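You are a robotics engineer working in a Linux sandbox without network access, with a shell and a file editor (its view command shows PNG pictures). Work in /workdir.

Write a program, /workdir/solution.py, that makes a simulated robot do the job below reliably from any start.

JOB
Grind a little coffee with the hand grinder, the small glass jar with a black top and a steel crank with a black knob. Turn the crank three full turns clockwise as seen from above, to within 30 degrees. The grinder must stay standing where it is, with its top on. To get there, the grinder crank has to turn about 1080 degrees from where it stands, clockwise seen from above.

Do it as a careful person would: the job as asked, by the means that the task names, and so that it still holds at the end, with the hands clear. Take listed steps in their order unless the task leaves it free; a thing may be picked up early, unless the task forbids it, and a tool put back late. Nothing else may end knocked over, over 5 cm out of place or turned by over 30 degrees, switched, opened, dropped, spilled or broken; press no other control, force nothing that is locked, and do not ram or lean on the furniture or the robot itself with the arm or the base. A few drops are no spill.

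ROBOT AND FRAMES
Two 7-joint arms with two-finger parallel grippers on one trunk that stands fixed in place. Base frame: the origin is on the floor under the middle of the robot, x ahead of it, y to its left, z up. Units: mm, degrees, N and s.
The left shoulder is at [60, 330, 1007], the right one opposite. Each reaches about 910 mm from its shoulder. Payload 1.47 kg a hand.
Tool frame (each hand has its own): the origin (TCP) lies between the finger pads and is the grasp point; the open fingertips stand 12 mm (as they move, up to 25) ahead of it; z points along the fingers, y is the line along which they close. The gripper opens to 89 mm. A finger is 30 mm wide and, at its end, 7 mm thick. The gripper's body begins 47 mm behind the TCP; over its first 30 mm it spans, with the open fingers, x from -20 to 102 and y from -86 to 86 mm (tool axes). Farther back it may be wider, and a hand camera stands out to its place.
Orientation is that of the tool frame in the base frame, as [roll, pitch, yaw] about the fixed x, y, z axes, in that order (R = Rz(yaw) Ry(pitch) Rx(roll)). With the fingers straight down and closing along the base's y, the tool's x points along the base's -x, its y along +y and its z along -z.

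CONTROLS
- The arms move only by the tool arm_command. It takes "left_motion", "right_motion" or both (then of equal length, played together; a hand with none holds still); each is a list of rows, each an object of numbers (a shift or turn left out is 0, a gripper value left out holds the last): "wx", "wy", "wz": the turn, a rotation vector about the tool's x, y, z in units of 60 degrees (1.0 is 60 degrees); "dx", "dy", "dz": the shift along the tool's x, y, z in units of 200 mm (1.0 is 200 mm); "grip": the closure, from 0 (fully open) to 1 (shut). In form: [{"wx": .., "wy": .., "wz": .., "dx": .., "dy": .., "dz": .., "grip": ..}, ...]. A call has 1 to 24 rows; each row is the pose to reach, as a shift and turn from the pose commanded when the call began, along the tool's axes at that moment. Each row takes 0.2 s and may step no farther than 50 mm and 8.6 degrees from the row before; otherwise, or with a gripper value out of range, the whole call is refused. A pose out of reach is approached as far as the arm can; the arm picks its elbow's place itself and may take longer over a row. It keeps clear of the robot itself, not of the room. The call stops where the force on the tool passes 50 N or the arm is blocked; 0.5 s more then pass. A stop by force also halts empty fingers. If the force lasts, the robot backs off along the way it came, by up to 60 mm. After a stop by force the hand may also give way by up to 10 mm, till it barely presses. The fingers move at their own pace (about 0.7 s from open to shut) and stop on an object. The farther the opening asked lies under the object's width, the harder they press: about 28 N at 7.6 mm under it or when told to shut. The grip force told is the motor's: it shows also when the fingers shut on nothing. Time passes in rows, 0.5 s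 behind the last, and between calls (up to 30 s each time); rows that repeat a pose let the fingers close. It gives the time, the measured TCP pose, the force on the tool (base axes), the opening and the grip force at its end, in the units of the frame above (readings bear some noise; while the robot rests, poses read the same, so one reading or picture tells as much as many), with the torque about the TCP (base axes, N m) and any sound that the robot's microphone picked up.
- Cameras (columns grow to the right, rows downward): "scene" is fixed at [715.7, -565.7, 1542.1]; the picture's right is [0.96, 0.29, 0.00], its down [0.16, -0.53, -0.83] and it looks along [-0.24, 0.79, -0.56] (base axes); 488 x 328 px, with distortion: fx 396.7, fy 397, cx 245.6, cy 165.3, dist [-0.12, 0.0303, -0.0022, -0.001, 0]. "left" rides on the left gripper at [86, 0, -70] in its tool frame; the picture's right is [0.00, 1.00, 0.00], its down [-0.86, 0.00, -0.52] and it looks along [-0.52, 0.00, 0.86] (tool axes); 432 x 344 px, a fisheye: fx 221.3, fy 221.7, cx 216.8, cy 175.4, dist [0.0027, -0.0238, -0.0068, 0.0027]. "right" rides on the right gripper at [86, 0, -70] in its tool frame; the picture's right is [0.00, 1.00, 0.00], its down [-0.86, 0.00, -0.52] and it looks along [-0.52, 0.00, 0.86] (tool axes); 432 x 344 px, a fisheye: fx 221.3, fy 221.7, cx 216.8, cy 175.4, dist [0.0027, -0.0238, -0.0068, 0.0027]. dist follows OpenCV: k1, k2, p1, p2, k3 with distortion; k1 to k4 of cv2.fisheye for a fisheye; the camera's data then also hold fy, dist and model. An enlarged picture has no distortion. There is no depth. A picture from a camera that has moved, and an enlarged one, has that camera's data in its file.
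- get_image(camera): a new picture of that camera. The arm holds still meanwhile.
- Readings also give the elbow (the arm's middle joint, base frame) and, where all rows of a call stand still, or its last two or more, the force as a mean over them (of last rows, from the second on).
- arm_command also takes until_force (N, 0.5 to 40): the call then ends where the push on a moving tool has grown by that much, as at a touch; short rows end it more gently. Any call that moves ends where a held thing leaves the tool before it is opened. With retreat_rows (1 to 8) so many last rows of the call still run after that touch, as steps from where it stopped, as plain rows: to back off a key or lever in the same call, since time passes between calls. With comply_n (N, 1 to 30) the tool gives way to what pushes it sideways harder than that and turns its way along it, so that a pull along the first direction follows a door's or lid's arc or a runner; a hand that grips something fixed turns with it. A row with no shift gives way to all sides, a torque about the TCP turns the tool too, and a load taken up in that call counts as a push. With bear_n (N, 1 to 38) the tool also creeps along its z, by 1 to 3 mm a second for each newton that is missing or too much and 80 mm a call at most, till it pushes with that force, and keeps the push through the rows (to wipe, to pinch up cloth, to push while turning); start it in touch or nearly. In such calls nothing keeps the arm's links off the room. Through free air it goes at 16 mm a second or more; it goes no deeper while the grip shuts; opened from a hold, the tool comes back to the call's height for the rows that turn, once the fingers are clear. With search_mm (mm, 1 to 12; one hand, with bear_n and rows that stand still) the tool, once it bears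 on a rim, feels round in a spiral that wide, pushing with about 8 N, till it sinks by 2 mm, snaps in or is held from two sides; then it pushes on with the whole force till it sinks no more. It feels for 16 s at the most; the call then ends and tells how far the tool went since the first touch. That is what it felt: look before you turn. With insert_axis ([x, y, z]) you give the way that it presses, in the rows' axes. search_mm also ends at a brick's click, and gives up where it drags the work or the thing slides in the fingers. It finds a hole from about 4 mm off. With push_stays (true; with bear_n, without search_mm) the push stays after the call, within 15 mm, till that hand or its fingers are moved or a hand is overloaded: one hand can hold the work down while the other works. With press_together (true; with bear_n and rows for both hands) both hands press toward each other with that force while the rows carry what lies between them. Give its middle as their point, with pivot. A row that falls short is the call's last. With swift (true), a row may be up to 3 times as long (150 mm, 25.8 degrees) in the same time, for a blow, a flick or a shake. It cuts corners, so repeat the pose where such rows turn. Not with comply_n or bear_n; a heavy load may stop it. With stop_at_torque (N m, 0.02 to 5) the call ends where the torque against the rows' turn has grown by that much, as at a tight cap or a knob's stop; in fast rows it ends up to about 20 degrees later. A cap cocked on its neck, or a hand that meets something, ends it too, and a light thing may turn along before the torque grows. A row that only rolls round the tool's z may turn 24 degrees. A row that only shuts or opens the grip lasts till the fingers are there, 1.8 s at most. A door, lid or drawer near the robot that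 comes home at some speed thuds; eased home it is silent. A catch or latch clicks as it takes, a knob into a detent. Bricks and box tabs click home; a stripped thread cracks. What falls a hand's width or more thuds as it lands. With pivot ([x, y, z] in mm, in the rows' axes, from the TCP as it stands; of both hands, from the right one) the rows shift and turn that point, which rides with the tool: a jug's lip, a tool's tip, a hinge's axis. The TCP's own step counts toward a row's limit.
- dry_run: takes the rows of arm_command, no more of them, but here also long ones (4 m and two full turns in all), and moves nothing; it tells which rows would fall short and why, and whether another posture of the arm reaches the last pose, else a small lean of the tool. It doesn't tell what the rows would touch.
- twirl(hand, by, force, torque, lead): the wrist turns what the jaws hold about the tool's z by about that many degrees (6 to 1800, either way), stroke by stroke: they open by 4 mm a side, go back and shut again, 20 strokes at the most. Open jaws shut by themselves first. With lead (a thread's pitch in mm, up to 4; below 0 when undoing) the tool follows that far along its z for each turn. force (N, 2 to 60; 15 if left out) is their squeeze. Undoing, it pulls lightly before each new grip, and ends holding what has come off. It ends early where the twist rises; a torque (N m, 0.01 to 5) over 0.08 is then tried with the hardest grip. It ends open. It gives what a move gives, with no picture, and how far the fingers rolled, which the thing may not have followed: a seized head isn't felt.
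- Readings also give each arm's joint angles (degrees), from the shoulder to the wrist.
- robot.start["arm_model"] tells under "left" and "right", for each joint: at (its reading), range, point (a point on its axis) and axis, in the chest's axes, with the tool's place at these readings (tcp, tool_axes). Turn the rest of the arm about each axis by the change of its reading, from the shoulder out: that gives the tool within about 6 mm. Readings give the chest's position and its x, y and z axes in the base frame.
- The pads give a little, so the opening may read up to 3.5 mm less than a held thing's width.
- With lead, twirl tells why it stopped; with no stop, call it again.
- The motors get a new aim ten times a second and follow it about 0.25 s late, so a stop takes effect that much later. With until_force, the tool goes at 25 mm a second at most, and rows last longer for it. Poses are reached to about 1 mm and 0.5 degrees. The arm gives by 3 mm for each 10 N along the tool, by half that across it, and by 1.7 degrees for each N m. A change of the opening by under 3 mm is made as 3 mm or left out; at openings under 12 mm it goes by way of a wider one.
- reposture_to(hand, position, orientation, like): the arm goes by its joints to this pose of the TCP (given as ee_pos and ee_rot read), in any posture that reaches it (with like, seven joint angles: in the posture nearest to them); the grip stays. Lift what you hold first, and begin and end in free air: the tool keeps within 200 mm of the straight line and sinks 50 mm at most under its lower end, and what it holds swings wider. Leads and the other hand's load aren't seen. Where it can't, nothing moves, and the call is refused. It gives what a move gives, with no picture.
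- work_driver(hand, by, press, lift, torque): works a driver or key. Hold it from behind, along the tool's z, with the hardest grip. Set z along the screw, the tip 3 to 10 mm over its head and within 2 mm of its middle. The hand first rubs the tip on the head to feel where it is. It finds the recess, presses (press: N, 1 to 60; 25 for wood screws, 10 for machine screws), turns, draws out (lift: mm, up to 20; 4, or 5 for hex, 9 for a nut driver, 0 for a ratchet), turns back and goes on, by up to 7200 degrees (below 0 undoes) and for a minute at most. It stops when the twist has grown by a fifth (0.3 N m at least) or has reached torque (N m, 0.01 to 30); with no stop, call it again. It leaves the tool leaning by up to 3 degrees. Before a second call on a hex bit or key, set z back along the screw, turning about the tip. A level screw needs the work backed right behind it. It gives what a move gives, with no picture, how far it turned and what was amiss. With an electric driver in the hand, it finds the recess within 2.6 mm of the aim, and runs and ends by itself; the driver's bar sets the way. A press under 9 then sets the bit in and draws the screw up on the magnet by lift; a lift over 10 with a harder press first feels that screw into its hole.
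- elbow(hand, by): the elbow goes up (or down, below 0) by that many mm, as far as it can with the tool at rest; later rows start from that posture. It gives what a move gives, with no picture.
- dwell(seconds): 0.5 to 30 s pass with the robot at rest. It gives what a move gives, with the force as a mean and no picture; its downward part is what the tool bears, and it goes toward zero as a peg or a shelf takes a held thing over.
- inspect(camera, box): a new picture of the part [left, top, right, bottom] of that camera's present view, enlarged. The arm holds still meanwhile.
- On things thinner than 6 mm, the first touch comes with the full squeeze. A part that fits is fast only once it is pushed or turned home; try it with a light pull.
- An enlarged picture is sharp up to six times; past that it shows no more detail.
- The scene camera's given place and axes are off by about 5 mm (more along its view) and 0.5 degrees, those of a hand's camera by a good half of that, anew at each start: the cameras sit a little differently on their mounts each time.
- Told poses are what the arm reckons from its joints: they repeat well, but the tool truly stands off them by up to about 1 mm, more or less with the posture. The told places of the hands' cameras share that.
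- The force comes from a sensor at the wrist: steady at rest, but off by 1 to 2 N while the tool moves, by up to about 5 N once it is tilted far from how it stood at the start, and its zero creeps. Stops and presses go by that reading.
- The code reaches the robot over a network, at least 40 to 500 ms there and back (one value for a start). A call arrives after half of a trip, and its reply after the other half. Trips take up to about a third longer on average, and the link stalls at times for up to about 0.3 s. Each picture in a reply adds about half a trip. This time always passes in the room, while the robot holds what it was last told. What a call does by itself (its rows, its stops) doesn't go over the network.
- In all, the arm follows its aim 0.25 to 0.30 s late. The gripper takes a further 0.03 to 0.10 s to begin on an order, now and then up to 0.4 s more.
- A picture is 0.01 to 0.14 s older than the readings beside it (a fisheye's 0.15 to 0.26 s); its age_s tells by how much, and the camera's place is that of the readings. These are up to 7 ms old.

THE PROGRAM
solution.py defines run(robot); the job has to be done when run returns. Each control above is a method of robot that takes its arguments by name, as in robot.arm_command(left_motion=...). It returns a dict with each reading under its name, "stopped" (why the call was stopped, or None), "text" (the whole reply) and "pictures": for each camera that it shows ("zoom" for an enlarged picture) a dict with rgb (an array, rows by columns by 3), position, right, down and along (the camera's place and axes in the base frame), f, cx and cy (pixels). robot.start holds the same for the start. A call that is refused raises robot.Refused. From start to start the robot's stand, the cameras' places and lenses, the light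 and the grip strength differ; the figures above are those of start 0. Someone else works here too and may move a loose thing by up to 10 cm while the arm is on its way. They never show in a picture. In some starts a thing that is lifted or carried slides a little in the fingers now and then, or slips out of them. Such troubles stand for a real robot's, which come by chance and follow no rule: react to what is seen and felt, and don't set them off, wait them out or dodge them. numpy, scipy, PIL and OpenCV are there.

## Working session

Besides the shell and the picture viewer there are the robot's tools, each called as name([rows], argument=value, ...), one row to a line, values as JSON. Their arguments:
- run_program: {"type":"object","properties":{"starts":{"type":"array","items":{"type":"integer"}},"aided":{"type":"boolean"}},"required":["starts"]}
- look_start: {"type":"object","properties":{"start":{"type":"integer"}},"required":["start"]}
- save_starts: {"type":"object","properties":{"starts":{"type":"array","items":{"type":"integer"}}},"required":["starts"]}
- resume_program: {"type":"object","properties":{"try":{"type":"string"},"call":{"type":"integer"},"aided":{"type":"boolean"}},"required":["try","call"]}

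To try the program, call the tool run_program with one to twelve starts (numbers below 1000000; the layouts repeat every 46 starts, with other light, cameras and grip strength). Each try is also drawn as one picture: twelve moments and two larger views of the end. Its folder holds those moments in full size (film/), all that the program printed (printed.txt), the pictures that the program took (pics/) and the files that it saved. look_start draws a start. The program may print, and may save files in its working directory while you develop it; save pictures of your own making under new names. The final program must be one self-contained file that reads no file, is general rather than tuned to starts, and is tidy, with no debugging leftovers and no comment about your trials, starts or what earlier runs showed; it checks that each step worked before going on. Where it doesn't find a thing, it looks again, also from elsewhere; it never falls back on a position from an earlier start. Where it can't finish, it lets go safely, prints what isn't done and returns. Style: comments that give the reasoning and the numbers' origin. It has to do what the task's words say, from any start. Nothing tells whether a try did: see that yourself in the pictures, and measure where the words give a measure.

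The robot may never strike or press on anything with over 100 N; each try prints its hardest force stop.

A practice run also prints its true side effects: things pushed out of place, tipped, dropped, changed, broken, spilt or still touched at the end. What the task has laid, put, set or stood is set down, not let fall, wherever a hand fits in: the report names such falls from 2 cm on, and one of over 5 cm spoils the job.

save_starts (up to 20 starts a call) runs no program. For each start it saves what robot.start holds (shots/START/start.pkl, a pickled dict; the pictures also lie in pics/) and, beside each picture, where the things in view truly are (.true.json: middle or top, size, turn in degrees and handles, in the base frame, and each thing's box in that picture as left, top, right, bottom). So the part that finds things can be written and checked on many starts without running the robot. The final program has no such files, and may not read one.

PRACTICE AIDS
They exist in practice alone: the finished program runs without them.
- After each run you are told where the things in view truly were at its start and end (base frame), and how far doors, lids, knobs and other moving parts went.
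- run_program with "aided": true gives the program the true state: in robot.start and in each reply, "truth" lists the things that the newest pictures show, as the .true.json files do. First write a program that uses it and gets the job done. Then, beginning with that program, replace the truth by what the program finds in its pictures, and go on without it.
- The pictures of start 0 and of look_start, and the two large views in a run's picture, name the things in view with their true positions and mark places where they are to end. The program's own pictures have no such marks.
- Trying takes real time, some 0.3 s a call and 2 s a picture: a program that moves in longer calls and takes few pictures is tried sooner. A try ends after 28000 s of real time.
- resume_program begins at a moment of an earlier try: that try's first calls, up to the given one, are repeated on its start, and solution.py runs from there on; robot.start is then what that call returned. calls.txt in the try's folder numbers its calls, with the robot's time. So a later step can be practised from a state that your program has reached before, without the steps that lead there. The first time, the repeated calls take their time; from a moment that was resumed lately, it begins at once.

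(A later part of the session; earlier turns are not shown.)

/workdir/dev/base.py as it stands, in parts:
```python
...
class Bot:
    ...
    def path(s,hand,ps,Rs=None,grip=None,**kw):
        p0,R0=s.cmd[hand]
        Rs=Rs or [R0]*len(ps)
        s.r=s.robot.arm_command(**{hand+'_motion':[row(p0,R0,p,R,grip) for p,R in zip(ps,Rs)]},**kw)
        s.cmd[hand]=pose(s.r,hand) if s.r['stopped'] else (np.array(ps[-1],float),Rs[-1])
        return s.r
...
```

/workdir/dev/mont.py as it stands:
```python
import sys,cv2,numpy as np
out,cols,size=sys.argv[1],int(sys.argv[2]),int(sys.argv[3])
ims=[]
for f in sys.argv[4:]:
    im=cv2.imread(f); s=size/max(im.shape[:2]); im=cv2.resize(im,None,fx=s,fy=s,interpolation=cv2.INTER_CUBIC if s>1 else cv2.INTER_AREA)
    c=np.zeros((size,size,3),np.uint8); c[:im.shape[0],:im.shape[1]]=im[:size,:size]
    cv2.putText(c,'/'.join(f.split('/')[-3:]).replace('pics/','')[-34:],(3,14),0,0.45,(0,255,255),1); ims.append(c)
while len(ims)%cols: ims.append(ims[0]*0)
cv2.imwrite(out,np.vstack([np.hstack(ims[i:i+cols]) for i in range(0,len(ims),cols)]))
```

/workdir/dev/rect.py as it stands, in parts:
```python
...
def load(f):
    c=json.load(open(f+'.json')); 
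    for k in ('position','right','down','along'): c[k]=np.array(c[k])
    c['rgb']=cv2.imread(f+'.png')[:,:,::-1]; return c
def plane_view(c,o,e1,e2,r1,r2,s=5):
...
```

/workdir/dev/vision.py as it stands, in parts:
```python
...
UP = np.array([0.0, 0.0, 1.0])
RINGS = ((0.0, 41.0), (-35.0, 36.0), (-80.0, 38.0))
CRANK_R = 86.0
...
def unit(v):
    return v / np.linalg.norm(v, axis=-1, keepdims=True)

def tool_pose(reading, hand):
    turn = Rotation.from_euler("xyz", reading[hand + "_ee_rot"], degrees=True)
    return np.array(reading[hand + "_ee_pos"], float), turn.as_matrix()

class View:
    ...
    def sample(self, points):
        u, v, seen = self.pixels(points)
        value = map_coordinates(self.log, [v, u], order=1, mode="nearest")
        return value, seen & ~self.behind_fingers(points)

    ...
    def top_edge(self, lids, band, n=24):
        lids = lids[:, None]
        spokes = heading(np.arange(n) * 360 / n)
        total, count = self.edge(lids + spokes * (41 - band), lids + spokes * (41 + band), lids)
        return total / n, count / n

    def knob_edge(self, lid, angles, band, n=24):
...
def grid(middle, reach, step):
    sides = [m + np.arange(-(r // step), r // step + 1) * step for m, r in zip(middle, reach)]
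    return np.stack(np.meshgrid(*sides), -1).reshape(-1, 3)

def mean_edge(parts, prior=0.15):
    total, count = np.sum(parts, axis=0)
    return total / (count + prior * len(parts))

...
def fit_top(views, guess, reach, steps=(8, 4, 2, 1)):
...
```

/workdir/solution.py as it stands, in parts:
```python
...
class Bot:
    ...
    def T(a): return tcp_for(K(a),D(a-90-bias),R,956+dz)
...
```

```bash
cd /workdir; python3 - <<'E'
s=open('dev/vision.py').read()
s=s.replace("RINGS = ((0.0, 41.0), (-35.0, 36.0), (-80.0, 38.0))","RINGS = ((0.,41.),(-35.,36.),(-70.,38.),(-100.,41.),(-133.,41.))")
open('dev/vision.py','w').write(s)
E
cat > /tmp/t4.py <<'E'
import sys,glob,pickle,time,json; sys.path.insert(0,'dev')
from vision import *
np.set_printoptions(precision=1,suppress=True,linewidth=200)
E=[]
for f in sorted(glob.glob('runs/008*/data.pkl')):
    data=dict(pickle.load(open(f,'rb')))
    V={k:View(r['pictures']['left'],tool_pose(r,'left')) for k,r in data.items()}
    def tr(k):
        t=[t for t in data[k]['truth'] if 'crank' in t['name']][0]
        d=np.array(t['handles'][0])-t['pivot']; return np.array(t['pivot'])-[0,0,4.], -42.2+t['now']
    for tag in ('look','end'):
        views=[V[tag+str(i)] for i in range(3)]
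        P,a=tr(tag+'2')
        l,sc=fit_top(views,P+[5,-4,6],[16,16,16],(4,2,1))
        ang=np.arange(0,360,1.)
        ks=mean_edge([v.knob_edge(l,ang,3.5) for v in views]); i=ks.argmax()
        oth=np.where(abs((ang-ang[i]+180)%360-180)>25,ks,-9).max()
        E.append(l-P)
        print(f[5:16],tag,l-P,'%.2f'%sc,[(float((t/c)[0].round(2)),float(c[0].round(2))) for t,c in (v.top_edge(l[None],2.5) for v in views)],'knob %.1f %.2f other %.2f'%((ang[i]-a+180)%360-180,ks[i],oth),[(float((t/(c+1e-9))[0].round(2)),float(c[0].round(2))) for t,c in (v.knob_edge(l,ang[i:i+1],3.5) for v in views)])
print(np.mean(E,0),np.std(E,0))
E
python3 /tmp/t4.py; python3 dev/mont.py /tmp/a.png 6 320 $(for s in 0 8 12 18; do ls runs/008_start$s/pics/*left.png | sed -n 2,7p; done)
```

```text
Traceback (most recent call last):
  File "/tmp/t4.py", line 7, in <module>
    V={k:View(r['pictures']['left'],tool_pose(r,'left')) for k,r in data.items()}
                                    ~~~~~~~~~^^^^^^^^^^
  File "/workdir/dev/vision.py", line 20, in tool_pose
    turn = Rotation.from_euler("xyz", reading[hand + "_ee_rot"], degrees=True)
                                      ~~~~~~~^^^^^^^^^^^^^^^^^^
KeyError: 'left_ee_rot'
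```

View /tmp/a.png

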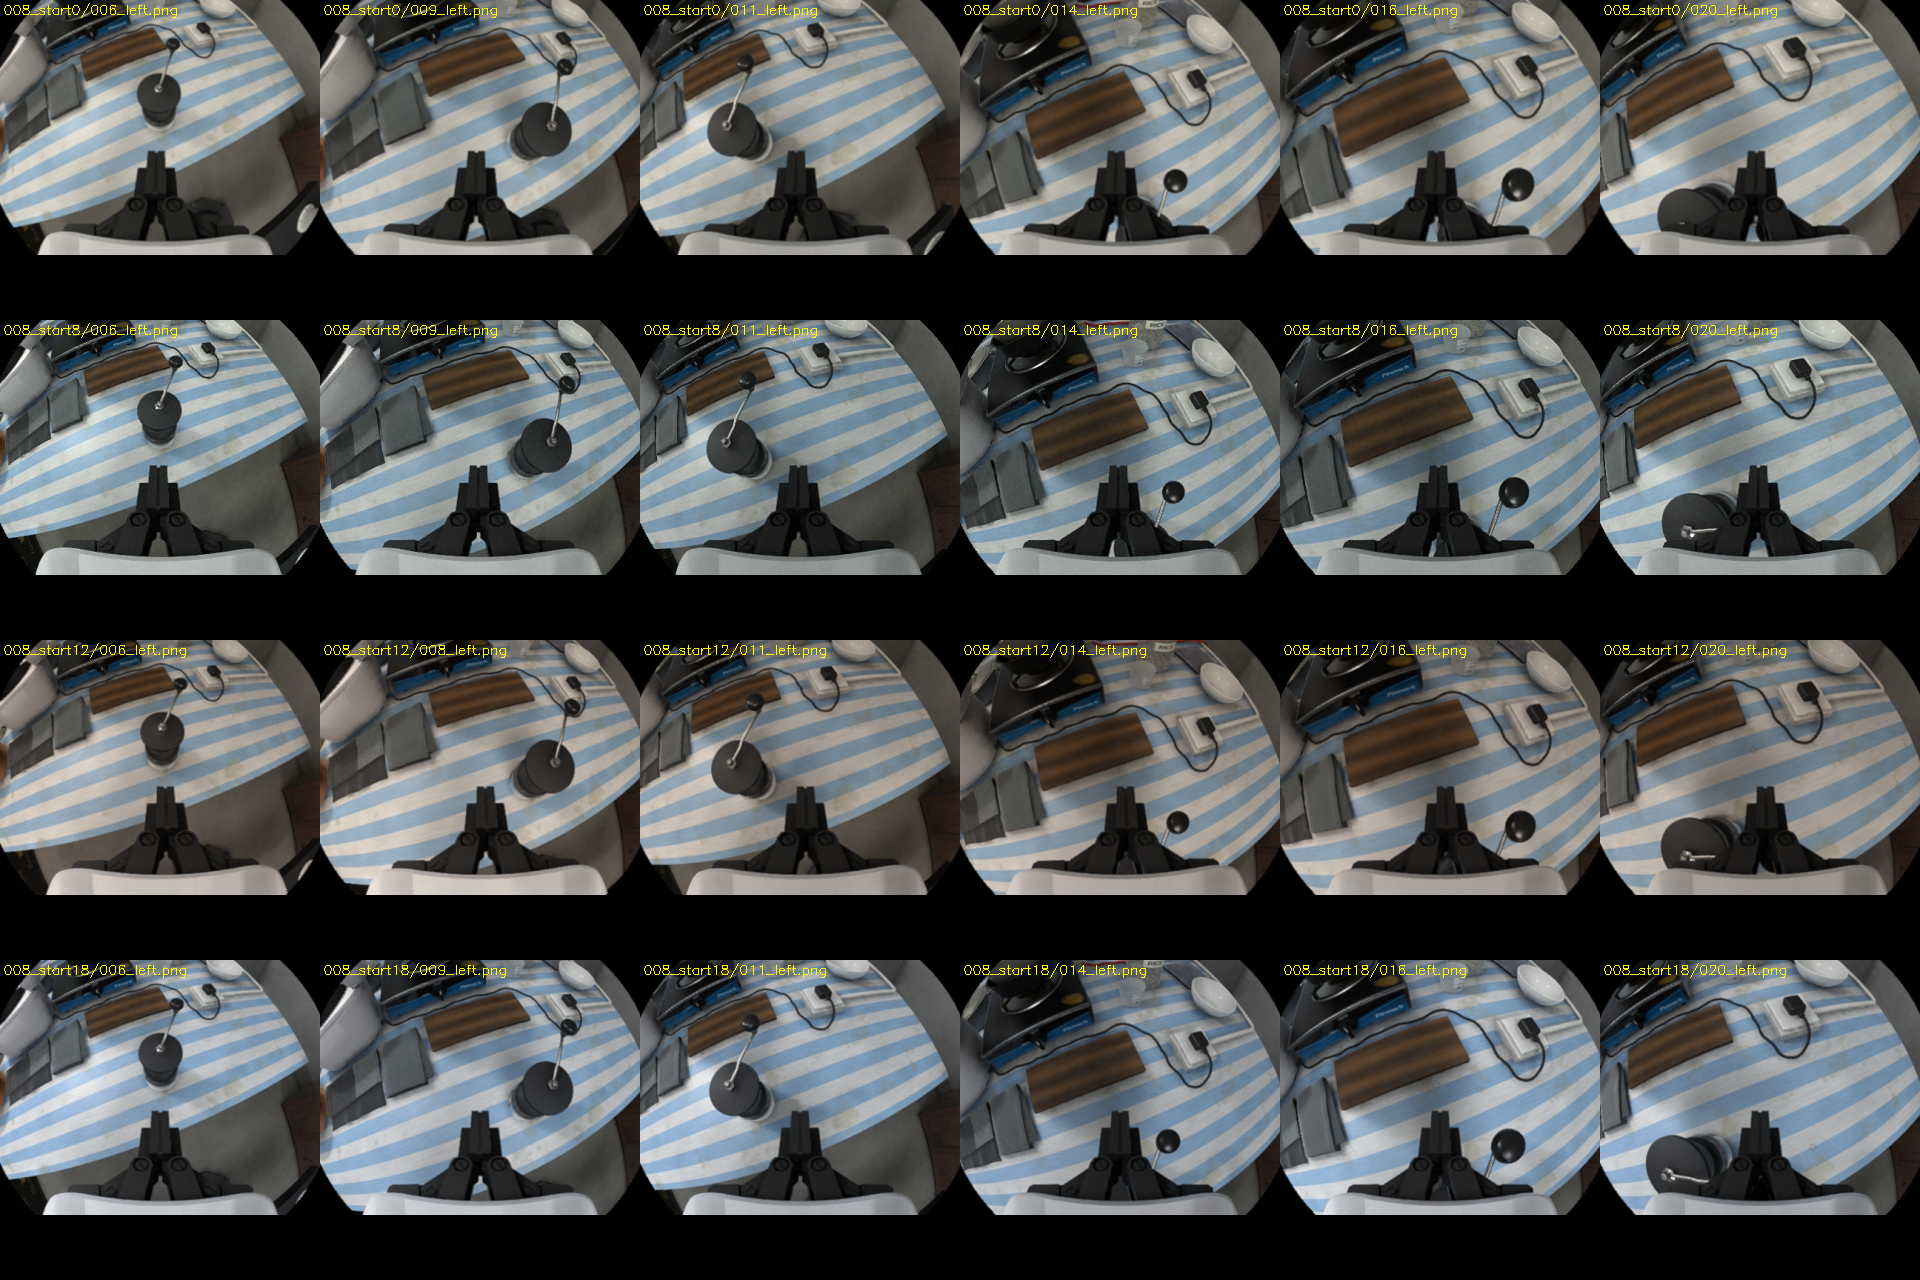

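```bash
cd /workdir; cat > /tmp/c.py <<'E'
import sys,pickle; sys.path.insert(0,'dev')
from vision import *
np.set_printoptions(precision=2,suppress=True,linewidth=200)
for s in range(0,34,4):
    d=pickle.load(open(f'shots/{s}/start.pkl','rb')); p,R=tool_pose(d,'left'); c=d['pictures']['left']
    print((c['position']-p)@R,c['along']@R,c['f'],c['cx'],c['cy'],c['dist'],d['pictures']['scene']['model'],d['pictures']['scene']['f'])
d=dict(pickle.load(open('runs/008_start0/data.pkl','rb')))['look0']; print(d.keys(),d['text'])
E
python3 /tmp/c.py
cat >> dev/vision.py <<'E'

def tool_from_cam(c):
    A=np.array([[0,1,0],[-0.8555,0,-0.5178],[-0.5178,0,0.8555]])
    R=np.array([c['right'],c['down'],c['along']]).T@A
    return c['position']-R@[86,0,-70],R
E
sed -i "s/tool_pose(r,'left')/tool_from_cam(r['pictures']['left'])/" /tmp/t4.py; python3 /tmp/t4.py
```

```text
[ 86.8   -0.03 -69.4 ] [-0.52 -0.    0.86] 221.3 216.8 175.4 [ 0.   -0.02 -0.01  0.  ] radial 396.7
[ 86.3    0.62 -69.2 ] [-0.52  0.    0.86] 221.3 216.8 175.4 [ 0.   -0.02 -0.01  0.  ] radial 396.7
[ 86.1   0.6 -69.5] [-0.52 -0.    0.86] 221.3 216.8 175.4 [ 0.   -0.02 -0.01  0.  ] radial 394.1
[ 86.5   0.1 -69.5] [-0.52  0.    0.86] 221.3 216.8 175.4 [ 0.   -0.02 -0.01  0.  ] radial 357.4
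[ 86.5  -0.2 -69.3] [-0.52 -0.    0.86] 221.3 216.8 175.4 [ 0.   -0.02 -0.01  0.  ] radial 324.0
[ 85.9   0.1 -69.5] [-0.52 -0.    0.86] 221.3 216.8 175.4 [ 0.   -0.02 -0.01  0.  ] radial 395.3
[ 86.6  -0.3 -69.3] [-0.52 -0.    0.86] 221.3 216.8 175.4 [ 0.   -0.02 -0.01  0.  ] radial 396.7
[ 86.6    0.65 -69.2 ] [-0.52  0.    0.85] 221.3 216.8 175.4 [ 0.   -0.02 -0.01  0.  ] radial 396.7
[ 86.1   0.4 -69.3] [-0.52 -0.    0.86] 221.3 216.8 175.4 [ 0.   -0.02 -0.01  0.  ] radial 396.7
dict_keys(['stopped', 'text', 'taken', 'truth', 'pictures']) taken
008_start0/ look [ 0.  4. -8.] 0.71 [(0.86, 0.75), (0.88, 0.75), (0.8, 0.75)] knob 0.2 0.58 other 0.11 [(0.73, 1.0), (0.76, 1.0), (0.52, 1.0)]
008_start0/ end [ 0.  4. -7.] 0.71 [(0.85, 0.75), (0.89, 0.75), (0.82, 0.75)] knob -1.1 0.74 other 0.13 [(0.9, 0.96), (0.96, 0.21), (0.86, 1.0)]
008_start1/ look [ 1.  4. -5.] 0.73 [(0.89, 0.75), (0.88, 0.79), (0.83, 0.79)] knob 0.2 0.58 other 0.11 [(0.62, 1.0), (0.77, 1.0), (0.6, 1.0)]
008_start1/ end [ 2.  4. -7.] 0.71 [(0.86, 0.75), (0.89, 0.75), (0.82, 0.79)] knob -0.9 0.59 other 0.13 [(0.89, 1.0), (0.92, 0.5), (0.4, 1.0)]
008_start10 look [-2.  2. -6.] 0.72 [(0.86, 0.75), (0.89, 0.75), (0.82, 0.75)] knob 0.2 0.61 other 0.10 [(0.7, 1.0), (0.8, 1.0), (0.62, 1.0)]
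008_start10 end [-2.  1. -6.] 0.70 [(0.84, 0.75), (0.84, 0.75), (0.83, 0.75)] knob -1.3 0.76 other 0.12 [(0.85, 1.0), (0.8, 1.0), (0.95, 1.0)]
008_start12 look [ 1. -3. -7.] 0.72 [(0.88, 0.75), (0.89, 0.79), (0.82, 0.75)] knob 0.2 0.62 other 0.11 [(0.75, 1.0), (0.81, 1.0), (0.59, 1.0)]
008_start12 end [ 1. -3. -7.] 0.72 [(0.88, 0.75), (0.89, 0.79), (0.83, 0.75)] knob 0.1 0.75 other 0.16 [(0.92, 1.0), (0.96, 0.42), (0.84, 1.0)]
008_start13 look [ 4.  0. -9.] 0.72 [(0.88, 0.75), (0.86, 0.79), (0.83, 0.75)] knob 0.2 0.59 other 0.12 [(0.64, 1.0), (0.89, 1.0), (0.5, 1.0)]
008_start13 end [ 4.  0. -9.] 0.72 [(0.88, 0.75), (0.88, 0.75), (0.85, 0.75)] knob 0.5 0.70 other 0.16 [(0.92, 1.0), (0.73, 1.0), (0.85, 0.5)]
008_start14 look [ 4.  1. -7.] 0.71 [(0.88, 0.75), (0.89, 0.75), (0.8, 0.75)] knob 0.2 0.61 other 0.13 [(0.71, 1.0), (0.86, 1.0), (0.53, 1.0)]
008_start14 end [ 4.  1. -7.] 0.71 [(0.87, 0.75), (0.86, 0.75), (0.84, 0.75)] knob -0.8 0.60 other 0.13 [(0.74, 1.0), (0.83, 1.0), (0.5, 1.0)]
008_start17 look [ 1.  3. -4.] 0.72 [(0.88, 0.75), (0.89, 0.79), (0.79, 0.79)] knob 0.2 0.63 other 0.12 [(0.74, 1.0), (0.88, 1.0), (0.55, 1.0)]
008_start17 end [ 1.  3. -5.] 0.69 [(0.79, 0.75), (0.85, 0.79), (0.81, 0.79)] knob 0.9 0.72 other 0.15 [(0.88, 1.0), (0.68, 1.0), (0.92, 1.0)]
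008_start18 look [-2.  0. -7.] 0.72 [(0.87, 0.75), (0.9, 0.75), (0.81, 0.75)] knob 0.2 0.60 other 0.12 [(0.74, 1.0), (0.8, 1.0), (0.54, 1.0)]
008_start18 end [-2.  0. -7.] 0.71 [(0.86, 0.75), (0.85, 0.75), (0.85, 0.75)] knob -2.1 0.39 other 0.13 [(0.34, 1.0), (0.72, 1.0), (0.3, 1.0)]
008_start2/ look [ 4.  2. -5.] 0.72 [(0.88, 0.75), (0.88, 0.79), (0.83, 0.75)] knob 0.2 0.62 other 0.11 [(0.77, 1.0), (0.81, 1.0), (0.57, 1.0)]
008_start2/ end [ 4.  2. -5.] 0.72 [(0.87, 0.75), (0.89, 0.79), (0.83, 0.75)] knob -0.5 0.74 other 0.15 [(0.93, 1.0), (0.89, 0.38), (0.83, 1.0)]
008_start20 look [ 5.  0. -8.] 0.74 [(0.91, 0.75), (0.91, 0.75), (0.83, 0.79)] knob 0.2 0.65 other 0.14 [(0.7, 1.0), (0.9, 1.0), (0.64, 1.0)]
008_start20 end [ 6.  0. -9.] 0.73 [(0.9, 0.75), (0.86, 0.75), (0.87, 0.75)] knob -0.7 0.73 other 0.14 [(0.89, 1.0), (0.69, 1.0), (0.92, 1.0)]
008_start6/ look [-2. -1. -8.] 0.72 [(0.87, 0.75), (0.9, 0.79), (0.8, 0.79)] knob 0.2 0.58 other 0.09 [(0.67, 1.0), (0.83, 1.0), (0.51, 1.0)]
008_start6/ end [-2. -1. -8.] 0.72 [(0.85, 0.75), (0.9, 0.79), (0.81, 0.79)] knob 0.5 0.62 other 0.09 [(0.73, 1.0), (0.77, 1.0), (0.64, 1.0)]
008_start8/ look [ 4.  2. -4.] 0.73 [(0.89, 0.75), (0.91, 0.79), (0.82, 0.75)] knob 0.2 0.60 other 0.12 [(0.72, 1.0), (0.83, 1.0), (0.54, 1.0)]
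008_start8/ end [ 4.  2. -4.] 0.73 [(0.89, 0.75), (0.9, 0.79), (0.84, 0.75)] knob 0.5 0.75 other 0.13 [(0.85, 1.0), (0.79, 1.0), (0.94, 1.0)]
[ 1.6  1.1 -6.6] [2.6 2.  1.5]
```

```bash
cd /workdir; cat > /tmp/t5.py <<'E'
import sys,glob,pickle,time,json; sys.path.insert(0,'dev')
from vision import *
np.set_printoptions(precision=1,suppress=True,linewidth=200)
E=[];O=[];F=[]
edge=np.array([(y,25,0,1) for y in (-4,-2,2,4)]+[(s*7,z,s,0) for s in (-1,1) for z in (20,22)]+[(s*14,z,s,0) for s in (-1,1) for z in (2,5,8,11)],float)
def cal(views):
    sh=grid([0,0,0],[0,10,16],0.5)
    on=np.c_[np.where(abs(edge[:,0])>10,8,15.5),edge[:,:2]]; out=np.c_[np.zeros(len(edge)),edge[:,2:]]*[0,1.2,2]
    sc=0
    for v in views:
        tcp,R=v.tool
        a,b=(v.sample(tcp+(on+s*out+sh[:,None])@R.T)[0] for s in (-1,1))
        sc=sc+np.tanh((b-a)/1.5).mean(1)
    return sh[sc.argmax()],sc.max()/len(views)
for f in sorted(glob.glob('runs/008*/data.pkl')):
    data=dict(pickle.load(open(f,'rb')))
    V={k:View(r['pictures']['left'],tool_from_cam(r['pictures']['left'])) for k,r in data.items()}
    for tag in ('look',):
        t=[t for t in data[tag+'2']['truth'] if 'crank' in t['name']][0]; P=np.array(t['pivot'])-[0,0,10.]
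        views=[V[tag+str(i)] for i in range(3)]
        l,sc=fit_top(views,P+[5,-4,6],[16,16,16],(4,2,1))
        sh,s=cal(views); R=views[0].tool[1]
        sight=unit(np.array([15.5,0,25])-[86,0,-70]); sp=sh-sight*(sh@sight)
        print(f[5:16],(l-P),sh,'%.2f'%s,[cal([v])[0] for v in views],l-P-R@sp); E.append(l-P); F.append(l-P-R@sp); O.append(sh)
for X in (E,O,F): print(np.mean(X,0),np.std(X,0))
E
python3 /tmp/t5.py
```

```text
008_start0/ [ 0.  4. -2.] [ 0.  -4.5 -7. ] 0.43 [array([ 0. , -4.5, -7. ]), array([ 0. , -4.5, -7. ]), array([ 0. , -4.5, -6.5])] [ 1.9 -1.8 -1.4]
008_start1/ [1. 4. 1.] [ 0.  -2.5 -4.5] 0.50 [array([ 0. , -2.5, -5. ]), array([ 0. , -2.5, -4.5]), array([ 0. , -3. , -4.5])] [2.3 0.6 1.4]
008_start10 [-2.  2.  0.] [ 0.  -0.5 -9. ] 0.43 [array([ 0. , -0.5, -9.5]), array([ 0. , -0.5, -9. ]), array([ 0. , -0.5, -8.5])] [ 2.6 -0.7  0.8]
008_start12 [ 1. -3. -1.] [ 0.  3. -1.] 0.47 [array([ 0.,  3., -1.]), array([ 0. ,  2.5, -1. ]), array([ 0. ,  2.5, -1.5])] [ 2.5 -0.4 -0.9]
008_start13 [ 4.  0. -3.] [ 0.  -1.  -0.5] 0.49 [array([ 0. , -1. , -0.5]), array([ 0. , -1. , -0.5]), array([ 0. , -1.5, -0.5])] [ 3.9 -1.  -3. ]
008_start14 [ 4.  1. -1.] [ 0.  -1.5  1. ] 0.53 [array([ 0. , -1.5,  1. ]), array([ 0. , -1.5,  1. ]), array([ 0. , -1.5,  1. ])] [ 2.9 -0.1 -1.1]
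008_start17 [1. 3. 2.] [ 0.  -0.5 -4.5] 0.52 [array([ 0. ,  0. , -4.5]), array([ 0. , -0.5, -4.5]), array([ 0. , -0.5, -4. ])] [3.3 1.7 2.4]
008_start18 [-2.  0. -1.] [ 0. -2. -7.] 0.43 [array([ 0.,  1., -7.]), array([ 0., -2., -7.]), array([ 0., -2., -7.])] [ 1.1 -3.4 -0.4]
008_start2/ [4. 2. 1.] [ 0.  -3.5 -2.5] 0.49 [array([ 0., -3., -3.]), array([ 0. , -3.5, -2.5]), array([ 0. , -3.5, -2.5])] [ 4.2 -1.8  1.2]
008_start20 [ 5.  0. -2.] [ 0.  -1.5  0. ] 0.51 [array([ 0. , -1.5,  0. ]), array([ 0., -2.,  0.]), array([ 0., -2.,  0.])] [ 4.4 -1.4 -2. ]
008_start6/ [-2. -1. -2.] [ 0.  1. -7.] 0.42 [array([ 0. ,  3.5, -7. ]), array([ 0.,  1., -7.]), array([ 0.,  1., -7.])] [ 2.1 -1.9 -1.4]
008_start8/ [4. 2. 2.] [ 0.  -1.5  0.5] 0.62 [array([ 0. , -1.5,  0.5]), array([ 0. , -2. ,  0.5]), array([ 0. , -2. ,  0.5])] [3.2 0.7 2. ]
[ 1.5  1.2 -0.5] [2.5 2.  1.6]
[ 0.  -1.2 -3.5] [0.  1.9 3.3]
[ 2.9 -0.8 -0.2] [0.9 1.3 1.6]
```

```bash
cd /workdir; cat > /tmp/t6.py <<'E'
import sys,glob,pickle; sys.path.insert(0,'dev')
from vision import *
from rect import plane_view
ims=[]
for s in (8,14,20):
    r=dict(pickle.load(open(f'runs/008_start{s}/data.pkl','rb')))['hover']; c=r['pictures']['left']; p,R=tool_from_cam(c)
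    ims.append(plane_view(c,p+R[:,0]*15,R[:,1],R[:,2],(-45,45),(-45,35),7))
cv2.imwrite('/tmp/a.png',np.hstack(ims))
E
python3 /tmp/t6.py
```

```text
(no output)
```

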